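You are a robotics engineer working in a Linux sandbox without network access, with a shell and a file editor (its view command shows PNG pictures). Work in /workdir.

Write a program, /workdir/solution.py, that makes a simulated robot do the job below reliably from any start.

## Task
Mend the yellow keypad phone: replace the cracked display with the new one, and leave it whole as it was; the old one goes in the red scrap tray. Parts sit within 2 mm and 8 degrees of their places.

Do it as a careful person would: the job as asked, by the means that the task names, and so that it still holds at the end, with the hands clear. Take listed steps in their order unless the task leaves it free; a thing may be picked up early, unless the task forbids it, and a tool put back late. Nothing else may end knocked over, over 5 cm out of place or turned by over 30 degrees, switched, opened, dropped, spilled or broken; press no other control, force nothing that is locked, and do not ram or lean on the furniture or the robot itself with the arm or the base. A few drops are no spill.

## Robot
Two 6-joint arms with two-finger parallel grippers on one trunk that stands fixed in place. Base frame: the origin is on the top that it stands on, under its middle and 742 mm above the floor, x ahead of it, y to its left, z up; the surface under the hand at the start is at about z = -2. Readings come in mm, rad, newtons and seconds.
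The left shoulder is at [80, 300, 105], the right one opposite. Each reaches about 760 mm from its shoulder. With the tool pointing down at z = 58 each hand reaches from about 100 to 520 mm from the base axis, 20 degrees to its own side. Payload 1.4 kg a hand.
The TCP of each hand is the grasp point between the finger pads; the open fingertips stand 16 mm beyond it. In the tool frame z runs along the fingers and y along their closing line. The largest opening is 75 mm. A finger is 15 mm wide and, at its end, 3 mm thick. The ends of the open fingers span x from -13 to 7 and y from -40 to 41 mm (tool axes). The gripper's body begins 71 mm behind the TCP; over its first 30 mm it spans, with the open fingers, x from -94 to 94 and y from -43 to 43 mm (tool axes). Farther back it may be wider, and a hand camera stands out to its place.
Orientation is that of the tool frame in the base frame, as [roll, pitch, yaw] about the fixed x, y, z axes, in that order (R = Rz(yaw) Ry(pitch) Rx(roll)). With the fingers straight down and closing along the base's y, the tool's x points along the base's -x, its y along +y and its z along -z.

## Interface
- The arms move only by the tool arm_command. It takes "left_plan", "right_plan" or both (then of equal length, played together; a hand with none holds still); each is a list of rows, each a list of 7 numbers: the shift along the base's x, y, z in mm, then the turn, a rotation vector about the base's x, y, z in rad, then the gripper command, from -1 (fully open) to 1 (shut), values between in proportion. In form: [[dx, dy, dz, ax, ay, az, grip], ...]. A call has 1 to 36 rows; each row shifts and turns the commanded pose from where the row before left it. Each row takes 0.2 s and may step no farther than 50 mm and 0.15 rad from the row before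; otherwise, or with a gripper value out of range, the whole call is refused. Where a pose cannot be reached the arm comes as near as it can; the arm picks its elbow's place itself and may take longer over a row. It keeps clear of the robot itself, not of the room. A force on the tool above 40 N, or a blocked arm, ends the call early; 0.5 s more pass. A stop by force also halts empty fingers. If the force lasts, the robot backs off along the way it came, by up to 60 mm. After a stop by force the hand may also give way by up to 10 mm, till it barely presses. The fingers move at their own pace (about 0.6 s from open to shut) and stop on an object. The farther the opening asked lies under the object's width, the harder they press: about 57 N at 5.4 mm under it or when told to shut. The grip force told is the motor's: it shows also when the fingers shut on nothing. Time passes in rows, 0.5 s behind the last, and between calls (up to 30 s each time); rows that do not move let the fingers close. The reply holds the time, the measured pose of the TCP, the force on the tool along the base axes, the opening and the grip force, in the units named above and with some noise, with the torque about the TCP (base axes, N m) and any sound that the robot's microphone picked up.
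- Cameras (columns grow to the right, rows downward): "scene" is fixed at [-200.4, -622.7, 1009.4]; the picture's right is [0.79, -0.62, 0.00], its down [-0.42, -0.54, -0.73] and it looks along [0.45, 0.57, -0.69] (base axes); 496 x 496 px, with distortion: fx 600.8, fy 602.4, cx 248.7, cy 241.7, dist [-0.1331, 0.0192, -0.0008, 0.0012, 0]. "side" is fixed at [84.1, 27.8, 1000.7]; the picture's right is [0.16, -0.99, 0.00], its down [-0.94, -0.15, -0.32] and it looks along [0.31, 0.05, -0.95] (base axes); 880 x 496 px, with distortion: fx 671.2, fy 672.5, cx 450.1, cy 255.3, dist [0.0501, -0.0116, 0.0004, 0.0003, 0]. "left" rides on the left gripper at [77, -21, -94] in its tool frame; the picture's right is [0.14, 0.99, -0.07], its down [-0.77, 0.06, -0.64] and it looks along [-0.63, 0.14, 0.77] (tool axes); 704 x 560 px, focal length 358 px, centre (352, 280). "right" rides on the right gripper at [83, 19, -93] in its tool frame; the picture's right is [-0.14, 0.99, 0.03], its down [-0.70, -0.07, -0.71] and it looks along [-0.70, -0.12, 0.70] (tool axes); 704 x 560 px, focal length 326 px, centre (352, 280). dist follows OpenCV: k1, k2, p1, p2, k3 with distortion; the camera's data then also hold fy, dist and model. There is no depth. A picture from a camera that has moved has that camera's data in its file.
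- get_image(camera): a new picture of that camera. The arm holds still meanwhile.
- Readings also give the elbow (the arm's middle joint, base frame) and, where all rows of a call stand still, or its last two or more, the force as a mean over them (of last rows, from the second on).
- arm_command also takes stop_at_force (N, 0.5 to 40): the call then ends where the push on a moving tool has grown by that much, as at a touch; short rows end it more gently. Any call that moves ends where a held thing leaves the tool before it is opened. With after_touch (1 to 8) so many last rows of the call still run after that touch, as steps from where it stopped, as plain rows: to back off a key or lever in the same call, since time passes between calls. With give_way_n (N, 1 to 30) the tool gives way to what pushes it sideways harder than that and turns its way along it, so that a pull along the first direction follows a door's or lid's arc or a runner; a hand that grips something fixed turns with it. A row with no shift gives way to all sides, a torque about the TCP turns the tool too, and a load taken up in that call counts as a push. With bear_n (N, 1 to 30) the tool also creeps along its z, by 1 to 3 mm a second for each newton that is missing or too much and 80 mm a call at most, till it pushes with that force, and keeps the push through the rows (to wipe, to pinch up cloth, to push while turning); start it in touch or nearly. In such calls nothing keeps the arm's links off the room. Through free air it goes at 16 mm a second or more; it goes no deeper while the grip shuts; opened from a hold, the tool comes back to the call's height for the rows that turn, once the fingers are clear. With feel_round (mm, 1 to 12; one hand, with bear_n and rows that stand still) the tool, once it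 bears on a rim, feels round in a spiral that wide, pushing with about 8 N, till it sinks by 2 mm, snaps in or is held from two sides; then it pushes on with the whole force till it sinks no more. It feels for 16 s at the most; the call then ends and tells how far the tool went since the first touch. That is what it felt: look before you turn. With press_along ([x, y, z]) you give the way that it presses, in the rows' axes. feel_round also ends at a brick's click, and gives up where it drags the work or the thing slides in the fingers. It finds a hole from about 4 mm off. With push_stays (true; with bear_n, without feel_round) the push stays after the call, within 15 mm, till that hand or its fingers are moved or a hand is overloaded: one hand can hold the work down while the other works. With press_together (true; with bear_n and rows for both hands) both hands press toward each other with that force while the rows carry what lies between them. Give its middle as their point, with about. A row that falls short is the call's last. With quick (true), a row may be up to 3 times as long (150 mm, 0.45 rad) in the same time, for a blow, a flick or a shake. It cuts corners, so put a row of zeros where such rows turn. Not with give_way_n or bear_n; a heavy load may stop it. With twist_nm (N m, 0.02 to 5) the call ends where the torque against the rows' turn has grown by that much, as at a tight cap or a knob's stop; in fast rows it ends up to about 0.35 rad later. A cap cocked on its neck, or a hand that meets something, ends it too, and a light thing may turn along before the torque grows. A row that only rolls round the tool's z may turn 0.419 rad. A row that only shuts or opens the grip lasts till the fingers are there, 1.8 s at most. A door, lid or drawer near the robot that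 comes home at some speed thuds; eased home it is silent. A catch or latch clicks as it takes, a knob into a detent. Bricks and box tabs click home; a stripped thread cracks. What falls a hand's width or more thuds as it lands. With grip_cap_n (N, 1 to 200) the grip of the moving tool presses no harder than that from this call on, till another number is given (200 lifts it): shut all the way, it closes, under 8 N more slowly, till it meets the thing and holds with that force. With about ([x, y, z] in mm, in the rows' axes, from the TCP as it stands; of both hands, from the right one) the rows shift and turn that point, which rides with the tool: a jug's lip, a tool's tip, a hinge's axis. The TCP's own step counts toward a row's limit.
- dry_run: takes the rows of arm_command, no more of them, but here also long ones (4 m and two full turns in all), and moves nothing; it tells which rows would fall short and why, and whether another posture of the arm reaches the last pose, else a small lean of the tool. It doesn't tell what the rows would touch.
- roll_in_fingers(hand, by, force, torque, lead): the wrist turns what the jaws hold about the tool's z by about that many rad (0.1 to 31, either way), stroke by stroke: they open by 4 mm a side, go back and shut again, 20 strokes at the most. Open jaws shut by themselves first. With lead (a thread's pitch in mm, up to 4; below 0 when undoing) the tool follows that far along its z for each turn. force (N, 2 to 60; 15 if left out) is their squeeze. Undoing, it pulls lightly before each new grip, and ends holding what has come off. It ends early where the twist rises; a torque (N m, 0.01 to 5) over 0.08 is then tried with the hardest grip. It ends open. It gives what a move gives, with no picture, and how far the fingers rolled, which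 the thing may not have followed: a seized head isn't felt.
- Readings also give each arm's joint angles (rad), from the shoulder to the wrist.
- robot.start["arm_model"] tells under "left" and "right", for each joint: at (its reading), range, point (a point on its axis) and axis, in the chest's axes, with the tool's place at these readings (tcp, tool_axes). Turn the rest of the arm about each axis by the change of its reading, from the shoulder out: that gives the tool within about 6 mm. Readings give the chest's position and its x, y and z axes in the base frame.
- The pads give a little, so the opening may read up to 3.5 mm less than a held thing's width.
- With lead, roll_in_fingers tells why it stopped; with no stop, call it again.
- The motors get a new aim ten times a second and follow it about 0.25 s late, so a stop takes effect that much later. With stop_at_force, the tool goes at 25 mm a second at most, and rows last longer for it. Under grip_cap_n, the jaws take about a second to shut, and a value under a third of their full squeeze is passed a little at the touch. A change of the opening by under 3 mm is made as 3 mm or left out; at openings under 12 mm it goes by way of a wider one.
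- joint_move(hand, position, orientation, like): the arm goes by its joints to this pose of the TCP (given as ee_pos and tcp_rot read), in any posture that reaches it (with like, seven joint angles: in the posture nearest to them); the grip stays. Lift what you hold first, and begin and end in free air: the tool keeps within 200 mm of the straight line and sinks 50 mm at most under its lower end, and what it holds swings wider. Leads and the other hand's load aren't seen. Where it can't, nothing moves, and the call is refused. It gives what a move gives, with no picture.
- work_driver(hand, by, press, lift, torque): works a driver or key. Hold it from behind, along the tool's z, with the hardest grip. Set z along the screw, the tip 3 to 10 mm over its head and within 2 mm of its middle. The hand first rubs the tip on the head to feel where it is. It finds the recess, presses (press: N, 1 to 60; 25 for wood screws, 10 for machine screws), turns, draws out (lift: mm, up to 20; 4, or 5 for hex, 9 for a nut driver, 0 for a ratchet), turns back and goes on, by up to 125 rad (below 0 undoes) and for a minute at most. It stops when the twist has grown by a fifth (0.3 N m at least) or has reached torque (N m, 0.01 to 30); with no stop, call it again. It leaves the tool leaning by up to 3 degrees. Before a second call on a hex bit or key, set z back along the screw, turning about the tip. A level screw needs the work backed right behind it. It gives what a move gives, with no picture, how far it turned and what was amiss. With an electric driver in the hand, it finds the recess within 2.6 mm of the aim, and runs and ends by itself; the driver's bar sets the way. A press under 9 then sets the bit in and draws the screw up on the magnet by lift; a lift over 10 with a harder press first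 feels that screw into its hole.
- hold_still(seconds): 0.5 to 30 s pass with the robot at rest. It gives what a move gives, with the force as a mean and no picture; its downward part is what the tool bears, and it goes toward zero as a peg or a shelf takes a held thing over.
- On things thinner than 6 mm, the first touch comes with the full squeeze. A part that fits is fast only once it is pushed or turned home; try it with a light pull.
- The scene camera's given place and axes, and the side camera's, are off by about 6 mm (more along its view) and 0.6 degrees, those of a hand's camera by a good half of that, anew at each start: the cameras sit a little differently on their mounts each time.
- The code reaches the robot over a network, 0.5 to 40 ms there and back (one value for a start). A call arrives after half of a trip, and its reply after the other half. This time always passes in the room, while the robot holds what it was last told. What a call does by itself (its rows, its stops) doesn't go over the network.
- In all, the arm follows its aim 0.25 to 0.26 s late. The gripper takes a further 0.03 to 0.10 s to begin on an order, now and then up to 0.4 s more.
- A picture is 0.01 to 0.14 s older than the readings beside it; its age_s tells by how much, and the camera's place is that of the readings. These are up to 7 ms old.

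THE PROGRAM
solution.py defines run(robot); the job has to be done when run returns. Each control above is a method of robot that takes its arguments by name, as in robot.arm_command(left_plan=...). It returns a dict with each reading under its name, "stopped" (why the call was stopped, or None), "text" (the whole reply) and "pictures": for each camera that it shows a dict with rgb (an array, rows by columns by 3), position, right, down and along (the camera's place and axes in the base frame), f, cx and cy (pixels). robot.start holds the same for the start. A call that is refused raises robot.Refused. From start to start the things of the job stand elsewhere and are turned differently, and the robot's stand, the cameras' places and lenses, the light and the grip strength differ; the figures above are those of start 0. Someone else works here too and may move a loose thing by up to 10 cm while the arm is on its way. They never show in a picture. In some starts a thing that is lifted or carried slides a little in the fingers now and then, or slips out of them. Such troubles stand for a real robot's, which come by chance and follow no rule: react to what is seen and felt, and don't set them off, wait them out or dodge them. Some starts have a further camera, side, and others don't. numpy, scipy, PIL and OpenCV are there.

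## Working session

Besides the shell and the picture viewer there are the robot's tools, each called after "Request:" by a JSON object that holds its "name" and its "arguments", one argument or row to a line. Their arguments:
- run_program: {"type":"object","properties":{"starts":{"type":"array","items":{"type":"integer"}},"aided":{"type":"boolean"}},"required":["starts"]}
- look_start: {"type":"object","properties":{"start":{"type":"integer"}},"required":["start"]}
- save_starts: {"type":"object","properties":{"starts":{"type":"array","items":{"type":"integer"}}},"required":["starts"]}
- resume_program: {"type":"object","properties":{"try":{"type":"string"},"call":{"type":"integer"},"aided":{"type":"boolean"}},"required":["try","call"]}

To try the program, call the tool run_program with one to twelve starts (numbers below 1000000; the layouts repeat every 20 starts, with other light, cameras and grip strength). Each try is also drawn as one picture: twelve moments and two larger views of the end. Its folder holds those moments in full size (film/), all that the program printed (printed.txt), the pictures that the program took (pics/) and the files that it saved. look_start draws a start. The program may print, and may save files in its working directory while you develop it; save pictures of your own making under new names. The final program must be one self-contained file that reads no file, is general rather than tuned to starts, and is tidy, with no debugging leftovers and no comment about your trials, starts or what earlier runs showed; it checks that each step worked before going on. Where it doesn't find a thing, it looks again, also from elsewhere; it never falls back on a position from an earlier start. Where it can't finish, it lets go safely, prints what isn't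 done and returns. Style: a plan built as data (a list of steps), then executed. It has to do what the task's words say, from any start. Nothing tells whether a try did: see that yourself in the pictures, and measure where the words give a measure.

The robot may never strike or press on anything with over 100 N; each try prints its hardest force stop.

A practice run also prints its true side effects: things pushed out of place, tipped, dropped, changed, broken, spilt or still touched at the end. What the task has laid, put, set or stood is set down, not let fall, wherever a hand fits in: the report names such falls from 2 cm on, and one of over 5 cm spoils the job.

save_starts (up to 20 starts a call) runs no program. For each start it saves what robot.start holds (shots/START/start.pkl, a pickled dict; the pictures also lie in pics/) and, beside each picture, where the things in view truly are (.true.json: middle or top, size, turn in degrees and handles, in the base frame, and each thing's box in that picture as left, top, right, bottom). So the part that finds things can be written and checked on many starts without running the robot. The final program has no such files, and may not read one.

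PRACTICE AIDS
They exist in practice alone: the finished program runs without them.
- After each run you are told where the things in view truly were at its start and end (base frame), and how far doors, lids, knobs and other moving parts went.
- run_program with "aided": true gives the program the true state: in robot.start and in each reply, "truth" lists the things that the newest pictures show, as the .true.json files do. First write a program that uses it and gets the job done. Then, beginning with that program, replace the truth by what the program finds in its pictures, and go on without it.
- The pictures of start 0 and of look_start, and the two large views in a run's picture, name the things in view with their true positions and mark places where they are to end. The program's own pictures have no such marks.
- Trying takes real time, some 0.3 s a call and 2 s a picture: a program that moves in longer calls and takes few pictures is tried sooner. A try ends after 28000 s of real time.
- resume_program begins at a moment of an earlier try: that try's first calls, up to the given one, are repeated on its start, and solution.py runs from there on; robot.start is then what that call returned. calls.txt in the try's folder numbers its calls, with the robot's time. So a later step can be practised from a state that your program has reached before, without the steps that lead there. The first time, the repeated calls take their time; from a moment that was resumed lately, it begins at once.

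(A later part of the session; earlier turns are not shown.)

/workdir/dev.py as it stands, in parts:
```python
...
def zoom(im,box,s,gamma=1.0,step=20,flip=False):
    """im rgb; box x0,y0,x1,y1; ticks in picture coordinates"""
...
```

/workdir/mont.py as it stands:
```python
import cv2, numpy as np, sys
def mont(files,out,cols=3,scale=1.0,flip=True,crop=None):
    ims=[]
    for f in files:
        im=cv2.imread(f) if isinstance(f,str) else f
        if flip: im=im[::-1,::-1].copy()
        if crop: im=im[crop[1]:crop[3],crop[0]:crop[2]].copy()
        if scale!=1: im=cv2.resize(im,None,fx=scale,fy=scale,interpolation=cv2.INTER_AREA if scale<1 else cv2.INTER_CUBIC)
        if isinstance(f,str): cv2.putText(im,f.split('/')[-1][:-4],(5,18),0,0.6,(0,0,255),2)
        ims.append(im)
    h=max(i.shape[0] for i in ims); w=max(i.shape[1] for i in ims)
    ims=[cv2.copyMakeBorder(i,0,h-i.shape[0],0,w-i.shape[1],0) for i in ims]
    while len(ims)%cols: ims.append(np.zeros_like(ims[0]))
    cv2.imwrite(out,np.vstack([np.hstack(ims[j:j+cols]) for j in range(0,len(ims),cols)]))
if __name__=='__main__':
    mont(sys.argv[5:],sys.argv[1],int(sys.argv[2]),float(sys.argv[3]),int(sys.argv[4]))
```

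```bash
cd /workdir && ls . src runs && cat src/vis0.py
```

```text
.:
ba.py
dev.py
mont.py
pics
plot.py
runs
shots
solution.py
src
start0
tmp

runs:
002_start0
003_start0
004_start0
005_start0
005_start1
005_start2
006_start0
006_start1
007_start0
008_start0
009_start0
010_start0

src:
arm0.py
ex2.py
ex3.py
ex4.py
ex5.py
kin.py
logw.py
mod0.py
vis0.py
import numpy as np, cv2
from scipy.spatial.transform import Rotation as Rot

def rv(v): return cv2.Rodrigues(np.asarray(v,float))[0]
def vec(R): return Rot.from_matrix(R).as_rotvec()
def pose(p=(0,0,0),R=None):
    T=np.eye(4); T[:3,3]=p
    if R is not None: T[:3,:3]=R if np.ndim(R)==2 else rv(R)
    return T
def inv(T): return np.linalg.inv(T)
def apply(T,X): return np.asarray(X,float)@T[:3,:3].T+T[:3,3]
def twist(T): return np.r_[T[:3,3],vec(T[:3,:3])]
def untwist(x): return pose(x[:3],x[3:])
def cam_pose(p): return pose(p['position'],Rot.from_matrix(np.array([p['right'],p['down'],p['along']]).T).as_matrix())
def tool_pose(r,h): return pose(r[h+'_ee_pos'],Rot.from_euler('xyz',r[h+'_tcp_rot']).as_matrix())

def prism(outline,z0,z1):
    o=np.asarray(outline,float)
    return np.vstack([np.c_[o,np.full(len(o),z)] for z in (z0,z1)])
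def box(x0,x1,y0,y1,z0,z1,r=0):
    if not r: return prism([(x0,y0),(x1,y0),(x1,y1),(x0,y1)],z0,z1)
    a=np.linspace(0,np.pi/2,6)
    return prism([(x+r*np.cos(t+k*np.pi/2),y+r*np.sin(t+k*np.pi/2)) for k,(x,y) in enumerate([(x1-r,y1-r),(x0+r,y1-r),(x0+r,y0+r),(x1-r,y0+r)]) for t in a],z0,z1)
def disc(x,y,r,z0,z1):
    a=np.arange(20)*np.pi/10
    return prism(np.c_[x+r*np.cos(a),y+r*np.sin(a)],z0,z1)

PALETTE=dict(table=(85,130,103),blue=(30,58,115),steel=(150,155,155),black=(36,38,40),yellow=(180,140,25),finger=(48,50,50),
  mat=(118,124,136),white=(185,190,188),orange=(165,100,40),dot=(50,140,95),red=(140,45,35),pcb=(25,85,45),gold=(190,160,70),bright=(130,150,135),cell=(30,55,110),rib=(85,90,100))

class View:
    def __init__(s,pic):
        s.rgb=pic['rgb']; s.f=float(pic['f']); s.c=np.array([pic['cx'],pic['cy']])-.5
        s.im=cv2.GaussianBlur(s.rgb.astype(np.float32),(0,0),.7)
        s.h,s.w=s.rgb.shape[:2]
    def project(s,X): return X[:,:2]/np.maximum(X[:,2:],1)*s.f+s.c
    def sample(s,uv): return cv2.remap(s.im,uv[...,0].astype(np.float32),uv[...,1].astype(np.float32),cv2.INTER_LINEAR,borderMode=cv2.BORDER_REPLICATE)

def outlines(view,scene,ground='table',gap=4.,palette=PALETTE):
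    """scene: [(solids, camera_from_body)], drawn in order; solid = (vertices, colour, weight)"""
    ids=np.zeros((view.h,view.w),np.uint8); cols=[palette[ground]]; rows=[]
    for b,(solids,T) in enumerate(scene):
        base=0
        for V,col,wt in solids:
            X=apply(T,V); uv=view.project(X); cols.append(palette[col]); k=len(cols)-1
            i=cv2.convexHull(uv.astype(np.float32),returnPoints=False)[:,0]; j=np.roll(i,-1)
            cv2.fillConvexPoly(ids,np.round(uv[i]*16).astype(np.int32),k,cv2.LINE_8,4)
            if wt and X[:,2].min()>15:
                d=uv[j]-uv[i]; ln=np.hypot(*d.T)+1e-9; cum=np.r_[0,np.cumsum(ln)]
                n=int(np.clip(cum[-1]/gap,12,400)); a=(np.arange(n)+.5)*cum[-1]/n
                e=np.searchsorted(cum,a)-1; t=(a-cum[e])/ln[e]
                t=t*X[i[e],2]/(t*X[i[e],2]+(1-t)*X[j[e],2])
                P=V[i[e]]*(1-t[:,None])+V[j[e]]*t[:,None]
                rows.append(dict(P=P,uv=view.project(apply(T,P)),n=np.c_[d[e,1],-d[e,0]]/ln[e,None],id=np.full(n,k),body=np.full(n,b),w=np.full(n,float(wt)),i=i[e]+base,j=j[e]+base,t=t))
            base+=len(V)
    E={k:np.concatenate([r[k] for r in rows]) for k in rows[0]}
    def at(o):
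        q=np.round(E['uv']+o*E['n']).astype(int)
        return ids[np.clip(q[:,1],0,view.h-1),np.clip(q[:,0],0,view.w-1)]
    out=at(2.)
    ok=(at(-1.)==E['id'])&(at(-2.5)<=E['id'])&(out<E['id'])&(at(3.5)<E['id'])&(E['uv']>4).all(1)&(E['uv']<(view.w-5,view.h-5)).all(1)
    lc=np.log(np.array(cols,float)+12)
    E['e']=lc[out]-lc[E['id']]; E['out']=out
    ok&=np.linalg.norm(E['e'],axis=1)>.25
    return {k:v[ok] for k,v in E.items()},ids
def pick(E,m): return {k:v[m] for k,v in E.items()}
CHROMA=np.eye(3)-.5/3
def unit(e):
    e=e@CHROMA; return e/np.linalg.norm(e,axis=-1,keepdims=True)
def peaks(view,E,R):
    o=np.arange(-R-2,R+3.); tg=E['n'][:,::-1]*(1,-1)
    uv=E['uv'][:,None]+o[None,:,None]*E['n'][:,None]
    pr=sum(view.sample(uv+k*tg[:,None]) for k in (-1.3,0,1.3))/3
    g=np.linalg.norm(pr[:,2:]-pr[:,:-2],axis=2)
    lg=np.log(pr+12); c=(lg[:,4:]-lg[:,:-4])@CHROMA
    along=np.einsum('nkc,nc->nk',c,unit(E['e'])); cos=along/(np.linalg.norm(c,axis=2)+1e-6)
    size=np.linalg.norm(E['e']@CHROMA,axis=1)[:,None]
    a,b,d=g[:,:-2],g[:,1:-1],g[:,2:]
    q=((b>=a)&(b>d)&(b>5))*np.clip((along-.04)/np.minimum(.45*size,.3),0,1)*np.clip((cos-.2)/.5,0,1)
    off=o[2:-2]+np.clip(.5*(a-d)/np.minimum(a-2*b+d,-1e-6),-.5,.5)
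    return off,q
def jacobian(view,T,E):
    X=apply(T,E['P']); uv=view.project(X); n=E['n']
    g=np.c_[n,-(n*X[:,:2]).sum(1)/X[:,2]]*view.f/X[:,2:]
    return ((uv-E['uv'])*n).sum(1),g,X
def solve(view,E,off,q,T,T0,info,sigmas,frame):
    """frame: camera_from_frame in which the correction to T0 is expressed"""
    Fi=inv(frame); ar=np.arange(len(q))
    for sg in sigmas:
        d,g,X=jacobian(view,T,E); g=g@frame[:3,:3]; J=np.c_[g,np.cross(apply(Fi,X),g)]
        w=q/(1+((off-d[:,None])/sg)**2)**2; k=w.argmax(1); w=w[ar,k]; r=off[ar,k]-d
        W=w*E['w']/max(sg,1.)**2
        H=J.T@(J*W[:,None])+info
        x=np.linalg.solve(H,J.T@(W*r)-info@twist(Fi@T@inv(T0)@frame))
        T=frame@untwist(x)@Fi@T
    return T,r-J@x,q[ar,k],H
def search(view,E,R,turns=(0,),zooms=(1,),step=2):
    lg=np.log(cv2.GaussianBlur(view.im,(0,0),1.3)+12)
    G=np.dstack([cv2.Sobel(lg,-1,1,0),cv2.Sobel(lg,-1,0,1)])/8
    c=E['uv'].mean(0); rel=E['uv']-c
    moves=[(rel@rv([0,0,a])[:2,:2].T*z-rel) for a in turns for z in zooms]
    n=R//step; m=int(np.abs(moves).max()/step)+1; pad=(n+m)*step
    G=np.pad(G,((pad,pad),(pad,pad),(0,0)))
    k=(E['n'][:,:,None]*(unit(E['e'])@CHROMA)[:,None]).reshape(-1,6).astype(np.float32)
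    score=np.zeros((len(moves),2*n+1,2*n+1),np.float32); sh=np.round(np.array(moves)/step).astype(int)+m
    for i,(u,v) in enumerate(np.round(E['uv']).astype(int)):
        s=np.clip(G[v:v+2*pad+1:step,u:u+2*pad+1:step]@k[i]/.05-.1,0,1)*E['w'][i]
        for h,(a,b) in enumerate(sh[:,i]): score[h]+=s[b:b+2*n+1,a:a+2*n+1]
    h,b,a=np.unravel_index(score.argmax(),score.shape)
    return moves[h]+(np.array([a,b])-n)*step,score.max()/E['w'].sum()
def fit(view,scene,which,frame,sig,reach=0,turns=(0,),zooms=(1,),ground='table',palette=PALETTE,start=None):
    T0=scene[which][1]; T=T0 if start is None else start; scene=list(scene); info=np.diag(1/np.array(sig,float)**2)
    def edges(gap=4.):
        scene[which]=(scene[which][0],T); E,_=outlines(view,scene,ground,gap,palette); return pick(E,E['body']==which)
    if reach:
        E=edges(6.)
        if len(E['w'])<8: return T,0,E
        mv,sc=search(view,E,reach,turns,zooms)
        T=solve(view,E,(mv*E['n']).sum(1)[:,None],np.full((len(mv),1),1e5),T,T0,info,[1e3]*4,frame)[0]
    for R,sigmas in ((7,(6,4,3,2,2)),(4,(2,1.5,1.2,1.2))):
        E=edges()
        if len(E['w'])<8: return T,0,E
        off,q=peaks(view,E,R); T,r,qq,H=solve(view,E,off,q,T,T0,info,sigmas,frame)
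    E['r']=r; E['q']=qq; E['at']=view.project(apply(T,E['P']))+r[:,None]*E['n']
    return T,np.average((np.abs(r)<1)&(qq>.3),weights=E['w']),E
```

```bash
cd /workdir && cat src/mod0.py src/arm0.py src/logw.py src/ex5.py dev.py
```

```text
PAR=dict(px0=-76.,px1=83.,py=45.,pz=8.,pr=8.,dx0=-67.,dx1=74.,dy=36.2,dr=4.,dz=8.6,nx=57.5,ny=27.5,nz=24.,nl=14.,
 cx=55.,cy=23.5,cz0=26.,cz1=40.,cr=9.,hx=42.,hy=-11.,hr=3.3,ax0=61.,ax1=76.,ay=10.,az=20.,
 # finger A (y<0) and B
 tx=8.3,tz=13.7,ty=2.2,bx=-5.7,bz=15.5,kx=-47.,kz=-43.,ux=6.2,uz=15.7,
 Ax=9.5,Ay=7.5,Az=-15.,Cx=9.8,Cy=21.6,Cz=-50.,Bx=8.2,By=8.3,Bz=-12.3,Dx=8.7,Dy=23.9,Dz=-50.,fx=11.,fz=-57.,iy=0.)
PAR.update(px0=-79.75, px1=79.65, py=45.31, pz=10.05, pr=5.83, dx0=-71.0, dx1=71.0, dy=36.45, dr=3.82, dz=11.16, nx=59.32, ny=27.79, nz=27.48, nl=16.17, cy=23.54, cz0=25.59, cz1=39.81, cr=8.03, hx=42.13, hy=-10.95, hr=3.25,ax1=79.,ay=11.)
def jig_model(p):
    S=[(box(p['px0'],p['px1'],-p['py'],p['py'],0,p['pz'],p['pr']),'blue',1)]
    S+=[(disc(x,y,p['dr'],p['pz'],p['dz']),'steel',2) for x in (p['dx0'],p['dx1']) for y in (-p['dy'],p['dy'])]
    S+=[(prism([(p['ax0'],p['ay']),(p['ax0'],-p['ay']),(p['ax1'],0)],p['pz'],p['az']),'yellow',0)]
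    S+=[(box(p['nx']-p['nl'],p['nx'],-p['ny'],p['ny'],p['pz'],p['nz']),'black',.5),(box(-50,50,-20,20,p['pz'],p['nz']),'black',0),(box(-p['nx'],-p['nx']+p['nl'],-p['ny'],p['ny'],p['pz'],p['nz']),'black',1)]
    return S
def cover_model(p):
    return [(box(-p['cx'],p['cx'],-p['cy'],p['cy'],p['cz0'],p['cz1'],p['cr']),'yellow',1),(disc(p['hx'],p['hy'],p['hr'],p['cz1'],p['cz1']),'black',1)]
def finger_model(p,opening,hand='left',wt=1):
    S=[]
    for sg,a,c in ((-1,'A','C'),(1,'B','D')):
        sg*=1 if hand=='left' else -1
        tip=np.array([p['tx'],p['iy'],p['tz']]); back=np.array([p['bx'],p['iy'],p['bz']]); root=np.array([p['kx'],p['iy'],p['kz']]); front=np.array([p['fx'],0,p['fz']])
        bend=np.array([p[a+'x'],p[a+'y'],p[a+'z']]); b2=np.array([p[c+'x'],p[c+'y'],p[c+'z']])
        m1=tip+.33*(front-tip); m2=back+.3*(root-back)
        for V,w in (([tip,tip+(0,p['ty'],0),(p['ux'],p['iy'],p['uz']),(p['ux'],p['ty'],p['uz']),back,bend,m1,m2],wt),([bend,m1,m2,b2,front,root],wt),([b2+(0,0,4),front+(0,0,5),root+(3,0,4),(16,36,-66),(16,-3,-66),(-60,-3,-60),(-60,36,-60)],0)):
            S.append(((np.array(V,float)+(0,opening/2,0))*(1,sg,1),'finger',w))
    S.append((box(-80,22,-60,60,-85,-62),'finger',0))
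    return S
import pickle
DOWN=np.diag([-1.,1,-1])
SLACK=np.array([10,24,18,19,21,14])/1000
WOBBLE=SLACK*[1,1,-1,1,1,1]
np.set_printoptions(precision=2,suppress=True,linewidth=200)
class Arm:
    def __init__(s,robot,hand):
        s.robot,s.hand=robot,hand
        m=robot.start['arm_model'][hand]
        s.idx=[i for i,r in enumerate(m['range']) if r[1]>r[0]]
        c=np.array(robot.start['chest position'])
        s.at=np.array(m['at'])[s.idx]; s.rng=np.array(m['range'])[s.idx]
        s.pt=np.array(m['point'])[s.idx]+c; s.ax=np.array(m['axis'])[s.idx]
        s.ax/=np.linalg.norm(s.ax,axis=1)[:,None]
        s.home=pose(np.array(m['tcp'])+c,Rot.from_matrix(np.array(m['tool_axes']).T).as_matrix())
        s.take(robot.start); s.aim=s.read; s.gap=75. if s.r[hand+'_grip_force']<1 else 0.
    def take(s,r):
        s.r=r; s.read=tool_pose(r,s.hand); s.q=s.ik(s.read,np.array(r[s.hand+'_joint angles'])[s.idx]); s.opening=r[s.hand+'_opening']; s.force=np.array(r[s.hand+'_contact_force'])
    def fk(s,q,jac=False):
        R=np.eye(3); t=np.zeros(3); A=[];P=[]
        for a,p,d in zip(s.ax,s.pt,q-s.at):
            A.append(R@a);P.append(R@p+t)
            Q=rv(a*d); t=t+R@(p-Q@p); R=R@Q
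        T=pose(t,R)@s.home
        if not jac: return T
        A=np.array(A)
        return T,np.vstack([np.cross(A,T[:3,3]-np.array(P)).T,A.T])
    def ik(s,T,q=None):
        q=s.q if q is None else q
        for i in range(30):
            T0,J=s.fk(q,True); e=gap(T,T0)
            if np.abs(e[:3]).max()<1e-3 and np.abs(e[3:]).max()<1e-5: break
            d=np.linalg.lstsq(J,e,rcond=None)[0]; q=q+d*min(1,0.3/np.abs(d).max())
        return q
    def play(s,qs,**kw):
        qs=list(qs)
        for i in range(0,len(qs),36):
            rows=[]
            for q in qs[i:i+36]:
                assert (q>s.rng[:,0]).all() and (q<s.rng[:,1]).all(),q
                T=s.fk(q); rows.append([*map(float,gap(T,s.aim)),1-s.gap/37.5]); s.aim=T
            s.take(s.robot.arm_command(**{s.hand+'_plan':rows},**kw))
            extra=[l for l in s.r['text'].split('\n') if not l.startswith(('time','left','right','chest'))]
            if extra or s.r['stopped']: print('!!',s.r['stopped'],extra)
            if s.r['stopped']: s.aim=s.read; return
    def line(s,T,step=20,frm=None):
        A=s.aim if frm is None else frm; d=gap(T,A); n=int(max(1,np.ceil(np.linalg.norm(d[:3])/step),np.ceil(np.linalg.norm(d[3:])/.08)))
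        q=s.q; out=[]
        for k in np.arange(1,n+1)/n: q=s.ik(shift(A,d*k),q); out.append(q)
        return out
    def go(s,T,step=20,**kw): s.play(s.line(T,step),**kw)
    def settle(s,T,step=20,hi=1.4,lo=.7,n=10):
        qs=s.line(T,step); q=qs[-1]
        s.play(qs+[q+a*(-1)**i*WOBBLE for i,a in enumerate(np.linspace(hi,lo,n)) for _ in (0,1)]+[q])
        s.aim=shift(s.aim,.7*gap(s.read,s.aim))
    def grip(s,width,cap=200,rows=1):
        s.gap=width; s.play([s.ik(s.aim)]*rows,grip_cap_n=cap)
def gap(A,B): return np.r_[A[:3,3]-B[:3,3],vec(A[:3,:3]@B[:3,:3].T)]
def shift(T,d): return pose(T[:3,3]+d[:3],rv(d[3:])@T[:3,:3])
def deg(d): return np.r_[d[:3],np.degrees(d[3:])]
def scaled(S,k,wt=1): return [(V*k,c,w*wt) for V,c,w in S]
class Rig:
    def __init__(s,robot):
        s.robot=robot; s.arm=Arm(robot,'left'); s.k=.993; s.TJ=pose((360,244,-2),(0,0,np.radians(4)))
        s.err=np.array([1.2,-2.8,-.3,-.026,-.056,-.057]); s.M=MOUNT0; s.extra=[]; s.held=[]
    def tool(s): return inv(s.TJ)@shift(s.arm.read,s.err)
    def look(s,tag='',fix=True):
        r=s.robot.get_image(camera='left'); v=View(r['pictures']['left']); q=0
        if fix:
            sc=[(scaled(jig_model(PAR),s.k)+s.extra,s.M@inv(s.tool()))]+[(m,s.M@T) for m,T in s.held]+[(finger_model(PAR,s.arm.opening,wt=0),s.M)]
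            T,q,E=fit(v,sc,0,s.M,[5,5,5,.03,.03,.03],reach=24,turns=(-.02,0,.02),zooms=(.97,1,1.03))
            if q>.5: s.err=gap(s.TJ@inv(T)@s.M,s.arm.read)
        s.robot.note(tag=tag,tool=s.tool(),M=s.M,opening=s.arm.opening,k=s.k)
        print(tag,round(q,2),deg(gap(s.tool(),pose(R=DOWN))),'err',deg(s.err),'F',s.arm.force,s.arm.opening,s.arm.r['left_grip_force'])
        if tag: 
            for t in r.get('truth',[]):
                if 'centre' in t and t['centre'][1]>-40 and t['name'] not in('leaflet',):
                    d=(t['centre'],t['size'],t['yaw'],t['tilt'],t['foot_top_z'])
                    if SEEN.get(t['name'])!=d: SEEN[t['name']]=d; print('      ',t['name'],*d)
        return v
    def at(s,x,y,z,yaw=0,pitch=0):
        T=s.TJ@pose((x,y,z),rv([0,0,yaw])@rv([0,-pitch,0])@DOWN)@pose((0,0,-15.7))
        return pose(T[:3,3]-s.err[:3],rv(-s.err[3:])@T[:3,:3])
    def servo(s,*a,n=2,**k):
        for i in range(n): s.arm.settle(s.at(*a),**k); s.look()
SEEN={}
MOUNT0=untwist(np.array([6.213673677743275, 0.8998149702169995, 123.24305874775236, 0.6115578641508971, 0.4511310386206924, -1.3807380700943006]))
class Logged:
    def __init__(s,robot):
        s._r=robot; s.start=robot.start; s.Refused=robot.Refused; s.log=[('start',{},s._slim(robot.start))]
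    def _slim(s,r):
        return {k:(v if k!='pictures' else {c:{a:b for a,b in q.items() if a!='rgb'} for c,q in v.items()}) for k,v in r.items()}
    def __getattr__(s,n):
        f=getattr(s._r,n)
        def g(**k):
            r=f(**k); s.log.append((n,k,s._slim(r))); return r
        return g
    def note(s,**k): s.log.append(('note',k,{}))
    def save(s): pickle.dump(s.log,open('log.pkl','wb'))
def run(robot):
    robot=Logged(robot)
    try: main(robot)
    finally: robot.save()
def main(robot):
    g=Rig(robot); a=g.arm
    g.extra=[(box(-55,55,-23.5,23.5,24,38,8),'black',0)]
    a.gap=54
    g.servo(0,0,45,n=1)
    for z in (24,25.5,27,28,29,30,29.3):
        g.servo(0,0,z,n=1); a.grip(0,7); g.look(f'z{z}'); 
        if z!=29.3: a.grip(54)
    a.grip(0,15); g.look('g')
    for z in (33,36,39,42,46,50,60):
        a.go(g.at(0,0,z),1); g.look(f'up{z}')
import sys,glob,json,os; sys.path[:0]=['/workdir/src','/workdir']
import numpy as np, pickle, cv2
from plot import *
from mont import mont
np.set_printoptions(precision=3,suppress=True,linewidth=200)
def load(run):
    d=glob.glob(f'/workdir/runs/{run:03d}_*')[0]
    L=pickle.load(open(d+'/log.pkl','rb'))
    files={c:sorted(glob.glob(f'{d}/pics/*_{c}.png'),key=lambda f:int(os.path.basename(f).split('_')[0])) for c in ('left','right','scene','side')}
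    for n,k,r in L:
        for c,p in r.get('pictures',{}).items():
            p['file']=files[c].pop(0) if files[c] else None
    return L
def rgb(p): return cv2.imread(p['file'])[:,:,::-1].copy()
def zoom(im,box,s,gamma=1.0,step=20,flip=False):
    """im rgb; box x0,y0,x1,y1; ticks in picture coordinates"""
    x0,y0,x1,y1=box
    c=cv2.resize(im[y0:y1,x0:x1,::-1],None,fx=s,fy=s,interpolation=cv2.INTER_CUBIC)
    c=(255*(c/255.)**gamma).astype(np.uint8)
    for x in range(-(-x0//step)*step,x1,step):
        cv2.putText(c,str(x),(int((x-x0+.5)*s)-12,12),0,.4,(0,0,255))
        for y in range(-(-y0//step)*step,y1,step):
            cv2.drawMarker(c,(int((x-x0+.5)*s),int((y-y0+.5)*s)),(0,0,255),cv2.MARKER_CROSS,5)
    for y in range(-(-y0//step)*step,y1,step): cv2.putText(c,str(y),(0,int((y-y0+.5)*s)+4),0,.4,(0,0,255))
    return c
def draw(view,Es,box=None,s=2,gamma=.75):
    if box is None:
        uv=np.vstack([E['uv'] for E in Es]); box=(max(0,int(uv[:,0].min())-15),max(0,int(uv[:,1].min())-15),min(view.w,int(uv[:,0].max())+15),min(view.h,int(uv[:,1].max())+15))
    x0,y0,x1,y1=box
    c=cv2.resize(view.rgb[y0:y1,x0:x1,::-1],None,fx=s,fy=s,interpolation=cv2.INTER_CUBIC); c=(255*(c/255.)**gamma).astype(np.uint8)
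    for E in Es:
        if 'r' in E: P=E['at']-E['r'][:,None]*E['n']; good=(abs(E['r'])<1)&(E['q']>.3)
        else: P=E['uv']; good=np.ones(len(P),bool)
        for p,g in zip(P,good): cv2.circle(c,tuple(np.round(((p-(x0,y0)+.5)*s-.5)*16).astype(int)),20,(0,255,0) if g else (0,0,255),-1,cv2.LINE_AA,4)
    return c
```

View /workdir/start0/pics/000_side.png

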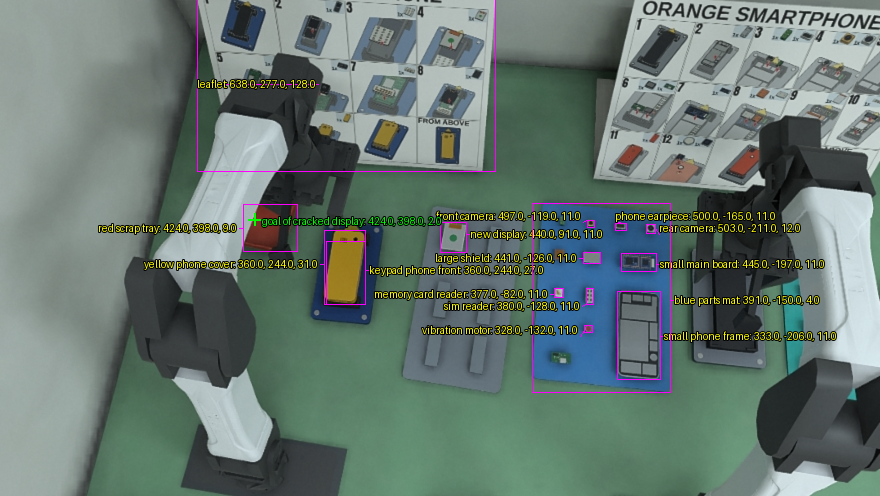

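View /workdir/start0/pics/000_left.png

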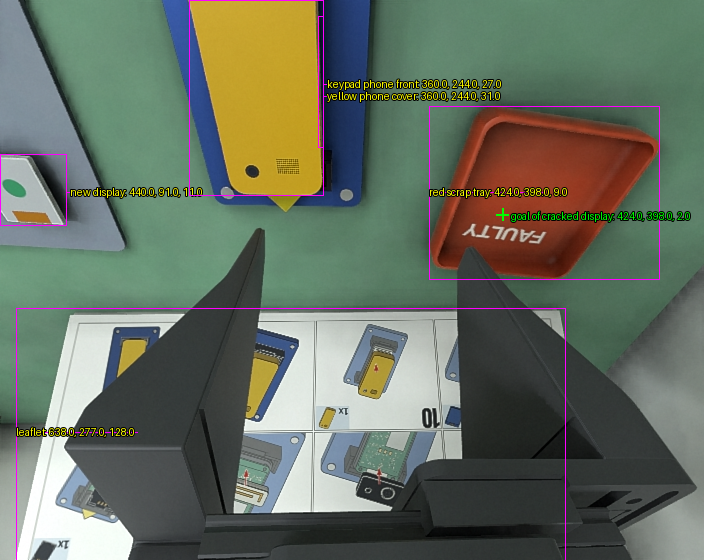

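```bash
cd /workdir && ls pics tmp runs/010_start0 runs/010_start0/pics runs/009_start0/pics; cat runs/009_start0/printed.txt | tail -40; cat mont.py ba.py
```

```text
pics:

runs/009_start0/pics:
039_left.json
039_left.png
042_left.json
042_left.png
045_left.json
045_left.png
048_left.json
048_left.png
053_left.json
053_left.png
055_left.json
055_left.png
057_left.json
057_left.png
059_left.json
059_left.png
061_left.json
061_left.png
064_left.json
064_left.png
066_left.json
066_left.png
069_left.json
069_left.png
071_left.json
071_left.png
073_left.json
073_left.png
075_left.json
075_left.png
078_left.json
078_left.png

runs/010_start0:
calls.txt
film
film.png
log.pkl
pics
printed.txt
solution.py

runs/010_start0/pics:
082_left.json
082_left.png
085_left.json
085_left.png
088_left.json
088_left.png
092_left.json
092_left.png
094_left.json
094_left.png
098_left.json
098_left.png
100_left.json
100_left.png
104_left.json
104_left.png
107_left.json
107_left.png
110_left.json
110_left.png
113_left.json
113_left.png
116_left.json
116_left.png
119_left.json
119_left.png
122_left.json
122_left.png
125_left.json
125_left.png
127_left.json
127_left.png
129_left.json
129_left.png
131_left.json
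131_left.png
133_left.json
133_left.png
135_left.json
135_left.png
138_left.json
138_left.png
140_left.json
140_left.png
142_left.json
142_left.png

tmp:
a.py
all_scene.png
all_side.png
discs.py
fing.py
jig.py
m.png
m2.png
p.png
 0.97 [ 2.79  2.33 98.65 -0.2  -1.77 -0.15] err [ 1.22 -1.28  0.05 -1.06 -3.37 -3.06] F [-0.9  0.3 -1.2] 46.2 16.3
 0.8 [-49.57 102.56  88.48  -0.14  -0.73   0.1 ] err [ 1.59  1.35 -1.82 -0.9  -3.7  -3.18] F [ 0.6 -1.  -0.3] 46.2 16.3
 0.86 [-50.    99.38  37.69  -0.03   0.07  -0.15] err [ 2.19  1.05 -1.71 -0.92 -3.64 -3.19] F [ 0.8 -0.7 -0.3] 46.2 16.7
down 0.73 [-49.95  99.8   22.14   1.24   1.25   0.52] err [ 1.91  1.07 -0.46  0.08 -2.37 -2.54] F [ 1.5  0.4 -0.4] 46.2 16.1
       new display [440.0, 91.0, 11.0] [34.0, 44.0, 4.0] -90.0 0 [9.0, 13.0]
       long circuit board [360.0, 244.0, 29.0] [41.0, 102.0, 1.0] -86.0 0 [28.0, 29.0]
       blue phone battery [357.0, 244.0, 34.0] [34.0, 53.0, 5.0] -86.0 0 [31.0, 36.0]
       keypad phone front [360.0, 244.0, 27.0] [47.0, 109.0, 9.0] -86.0 0 [22.0, 31.0]
       speaker module [399.0, 247.0, 33.0] [41.0, 23.0, 6.0] -86.0 0 [30.0, 36.0]
       antenna module [317.0, 241.0, 33.0] [41.0, 17.0, 6.0] -86.0 0 [30.0, 36.0]
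       battery cradle [357.0, 244.0, 32.0] [41.0, 61.0, 4.0] -86.0 0 [30.0, 33.0]
       yellow phone cover [306.0, 341.0, 6.0] [47.0, 109.0, 14.0] -86.0 0 [-1.0, 14.0]
       red scrap tray [424.0, 398.0, 9.0] [100.0, 103.0, 21.0] -93.0 0 [-2.0, 19.0]
(0, 0, 70) 1.0 [ 4.28  2.92 86.74 -0.55 -3.16 -1.22] err [ 2.17 -0.09  0.14 -1.03 -3.54 -3.11] F [-6.9  2.7 -1.9] 75.1 0.0
       yellow phone cover [306.0, 341.0, 5.0] [47.0, 109.0, 14.0] -87.0 0 [-2.0, 12.0]
(-30, 0, 46) 1.0 [-30.98   5.96  57.23   0.61   2.12  -0.07] err [ 0.78 -0.42 -1.27 -1.33 -2.94 -2.99] F [6.4 0.5 0.8] 75.1 0.0
(0, 0, 46) 1.0 [-2.39 -1.87 65.17 -0.16 -1.33  0.07] err [ 1.35 -2.13  0.07 -1.24 -3.36 -3.23] F [-7.1  1.2 -1.5] 75.1 0.0
       grey parts mat [352.0, 59.0, 4.0] [147.0, 278.0, 11.0] -90.0 0 [-2.0, 9.0]
(30, 0, 46) 1.0 [31.81 -3.05 64.22 -0.49 -2.32  0.35] err [ 2.24 -1.93 -0.08 -1.26 -3.56 -3.26] F [-7.7  0.6 -2.7] 75.1 0.1
(60, 0, 46) 0.99 [62.88 -4.21 66.32 -0.37 -2.18  0.41] err [ 2.42 -1.72  0.02 -1.16 -3.29 -3.2 ] F [-7.7  0.  -3.2] 75.1 0.1
(0, 0, 50, 1.4) 0.99 [-3.58 -1.24 66.49  1.35  1.56 78.12] err [-1.98 -1.69  2.59 -1.47 -3.   -3.29] F [ 6.4 -1.5  1. ] 75.1 0.0
(0, 0, 50, 0.7) 0.99 [-3.23  5.17 67.33  0.38 -0.03 42.3 ] err [-0.69  0.33  1.13 -0.88 -3.43 -2.74] F [-5.6  0.8 -1.7] 75.1 0.0
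(0, 0, 50, -0.7) 0.89 [  4.64   4.29  66.93  -0.15  -1.05 -37.99] err [ 2.53 -2.2  -0.57 -1.52 -3.44 -2.79] F [-2.9  1.6 -1. ] 75.1 0.0
(0, 0, 50, -1.4) 0.78 [  7.02   1.19  64.54  -0.25   0.07 -77.91] err [ 2.02 -5.33  0.04 -1.81 -3.36 -2.49] F [ 6.7 -2.2  1. ] 75.1 0.1
(0, 50, 30, -1.4) 0.97 [ -4.16  46.9   44.83  -2.35   0.78 -79.64] err [ 1.78 -6.   -0.57 -2.47 -3.59 -2.99] F [ 4.8 -1.9  0.4] 75.1 0.1
       key mat [336.0, 242.0, 26.0] [36.0, 38.0, 4.0] -86.0 0 [24.0, 28.0]
       blue phone battery [357.0, 244.0, 33.0] [34.0, 53.0, 5.0] -86.0 0 [31.0, 36.0]
(0, 50, 80, -1.4) 0.89 [  5.13  45.42  82.92  -1.09  -0.36 -80.45] err [ 2.95 -7.14 -0.68 -1.91 -4.08 -3.17] F [-0.5 -1.4 -2.4] 75.1 0.0
(0, 0, 70) 1.0 [-1.72  1.09 91.27 -0.87 -0.52 -2.54] err [ 1.4  -2.74 -0.53 -1.44 -3.43 -3.64] F [-6.7 -0.4 -2. ] 75.1 0.0
import cv2, numpy as np, sys
def mont(files,out,cols=3,scale=1.0,flip=True,crop=None):
    ims=[]
    for f in files:
        im=cv2.imread(f) if isinstance(f,str) else f
        if flip: im=im[::-1,::-1].copy()
        if crop: im=im[crop[1]:crop[3],crop[0]:crop[2]].copy()
        if scale!=1: im=cv2.resize(im,None,fx=scale,fy=scale,interpolation=cv2.INTER_AREA if scale<1 else cv2.INTER_CUBIC)
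        if isinstance(f,str): cv2.putText(im,f.split('/')[-1][:-4],(5,18),0,0.6,(0,0,255),2)
        ims.append(im)
    h=max(i.shape[0] for i in ims); w=max(i.shape[1] for i in ims)
    ims=[cv2.copyMakeBorder(i,0,h-i.shape[0],0,w-i.shape[1],0) for i in ims]
    while len(ims)%cols: ims.append(np.zeros_like(ims[0]))
    cv2.imwrite(out,np.vstack([np.hstack(ims[j:j+cols]) for j in range(0,len(ims),cols)]))
if __name__=='__main__':
    mont(sys.argv[5:],sys.argv[1],int(sys.argv[2]),float(sys.argv[3]),int(sys.argv[4]))
from dev import *
def bundle(G,obs,PAR,names,scene_of,its=6,prior=3.,verbose=True,first=None):
    """obs: dicts with v, T (list of body poses cam_from_body; body 0 is fitted), scene_of(o,PAR)->scene"""
    fit,jacobian,twist,inv,untwist=[G[k] for k in 'fit jacobian twist inv untwist'.split()]
    P0=dict(PAR); n=len(names)
    for it in range(its):
        H=np.eye(n)/prior**2; b=-np.array([PAR[k]-P0[k] for k in names])/prior**2; sc=[]; back=[]
        for o in obs:
            S=scene_of(o,PAR); w_=o.get('which',0); sig=np.array(o.get('sig',[30,30,30,.1,.1,.1]))
            t,q,E=fit(o['v'],S,w_,np.eye(4),sig,ground=o.get('ground','table'),**(first if it==0 and first else {})); o['E']=E; o['T']=t; o['q']=q; sc.append(q)
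            if q<.25: continue
            d,g,X=jacobian(o['v'],t,dict(E,uv=E['at'])); gb=g@t[:3,:3]
            V=np.vstack([m[0] for m in S[w_][0]]); A=np.zeros((len(d),n))
            for a,nm in enumerate(names):
                dV=(np.vstack([m[0] for m in scene_of(o,{**PAR,nm:PAR[nm]+1e-3})[w_][0]])-V)/1e-3
                A[:,a]=(gb*(dV[E['i']]*(1-E['t'][:,None])+dV[E['j']]*E['t'][:,None])).sum(1)
            B=np.c_[g,np.cross(X,g)]; w=E['w']*E['q']/(1+(E['r']/(4 if it<its/2 else 1.2))**2)**2
            Hb=np.linalg.inv(B.T@(B*w[:,None])+np.diag(sig**-2.)); C=A.T@(B*w[:,None])
            H+=A.T@(A*w[:,None])-C@Hb@C.T; b+=-A.T@(w*d)+C@Hb@B.T@(w*d); back.append((o,Hb,C,B.T@(w*d)))
        x=np.linalg.solve(H,b)
        for a,nm in enumerate(names): PAR[nm]+=x[a]
        for o,Hb,C,g in back: o['T']=untwist(-Hb@(g+C.T@x))@o['T']
        if verbose: print(it,round(np.mean(sc),3),round(np.min(sc),3))
    sd=np.sqrt(np.diag(np.linalg.inv(H)))
    print(', '.join(f'{k}={PAR[k]:.2f}' for k in names)); print('sd',np.round(sd,2))
```

```bash
cd /workdir && python -c "
from dev import *
import glob
fs=sorted(glob.glob('runs/009_start0/pics/*.png'))
mont([fs[5],fs[6],fs[9],fs[13]],'tmp/m.png',2,1.0,True)
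"
```

```text
(no output)
```

View /workdir/tmp/m.png

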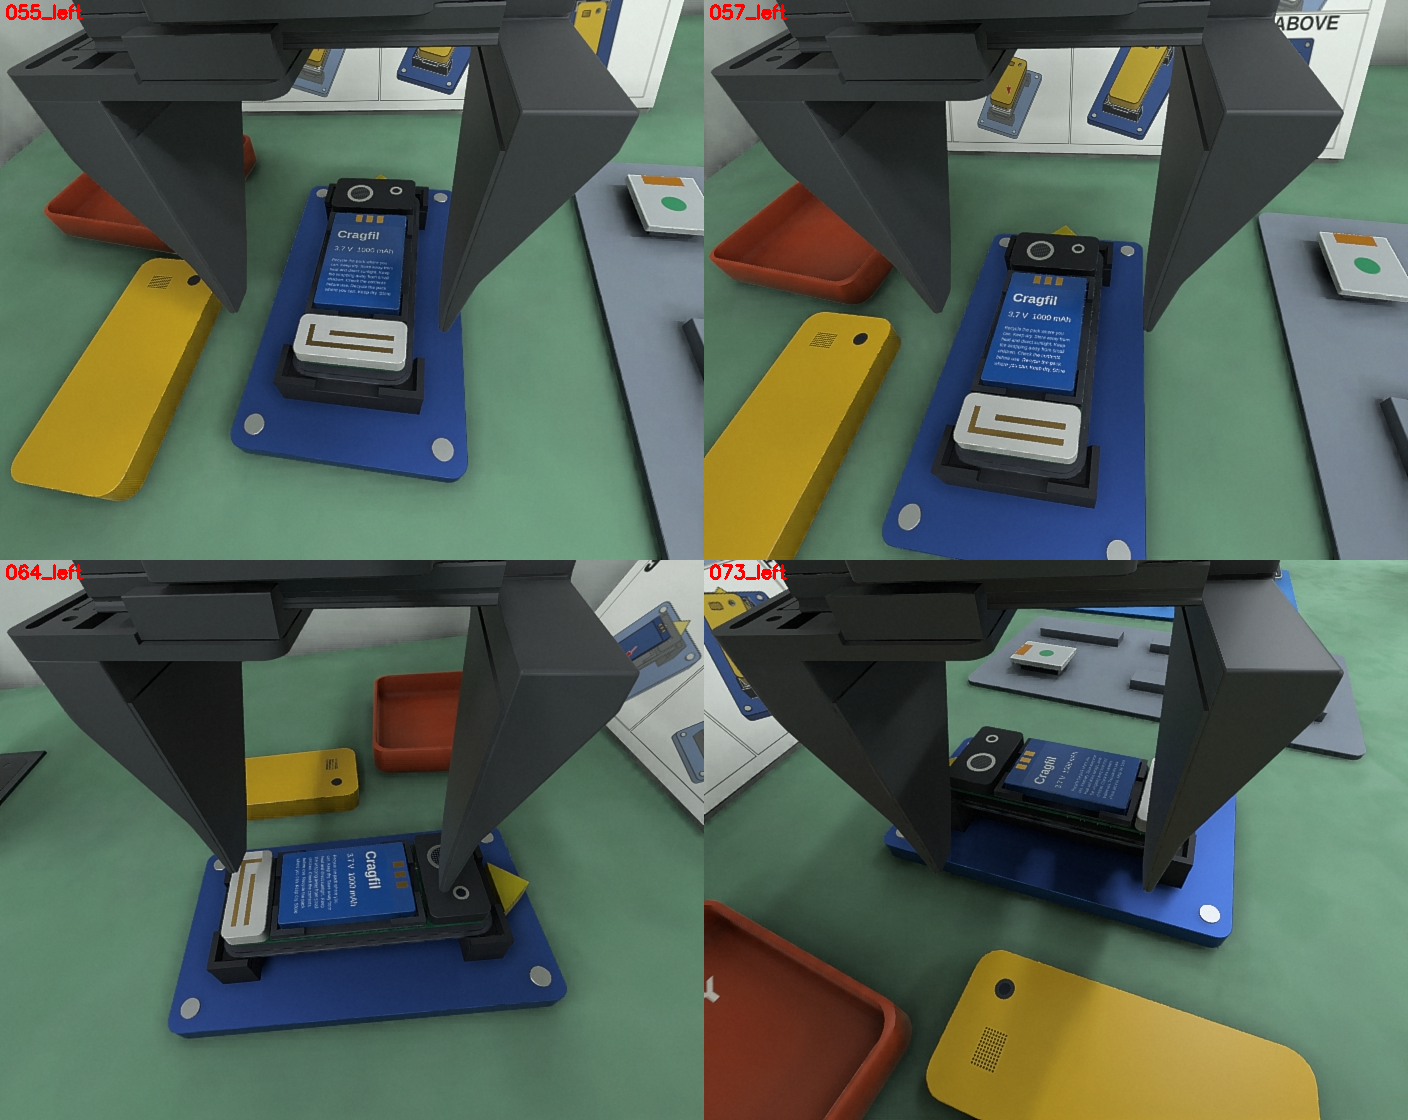

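```bash
cd /workdir && python -c "
from dev import *
import glob
ims=[]
for f,b in (('064',(190,260,530,440)),('073',(220,150,520,330))):
    im=cv2.imread(f'runs/009_start0/pics/{f}_left.png')[::-1,::-1,::-1].copy()
    ims.append(zoom(im,b,4,.5,step=1000))
mont(ims,'tmp/m.png',1,1.0,False)
"
```

```text
(no output)
```

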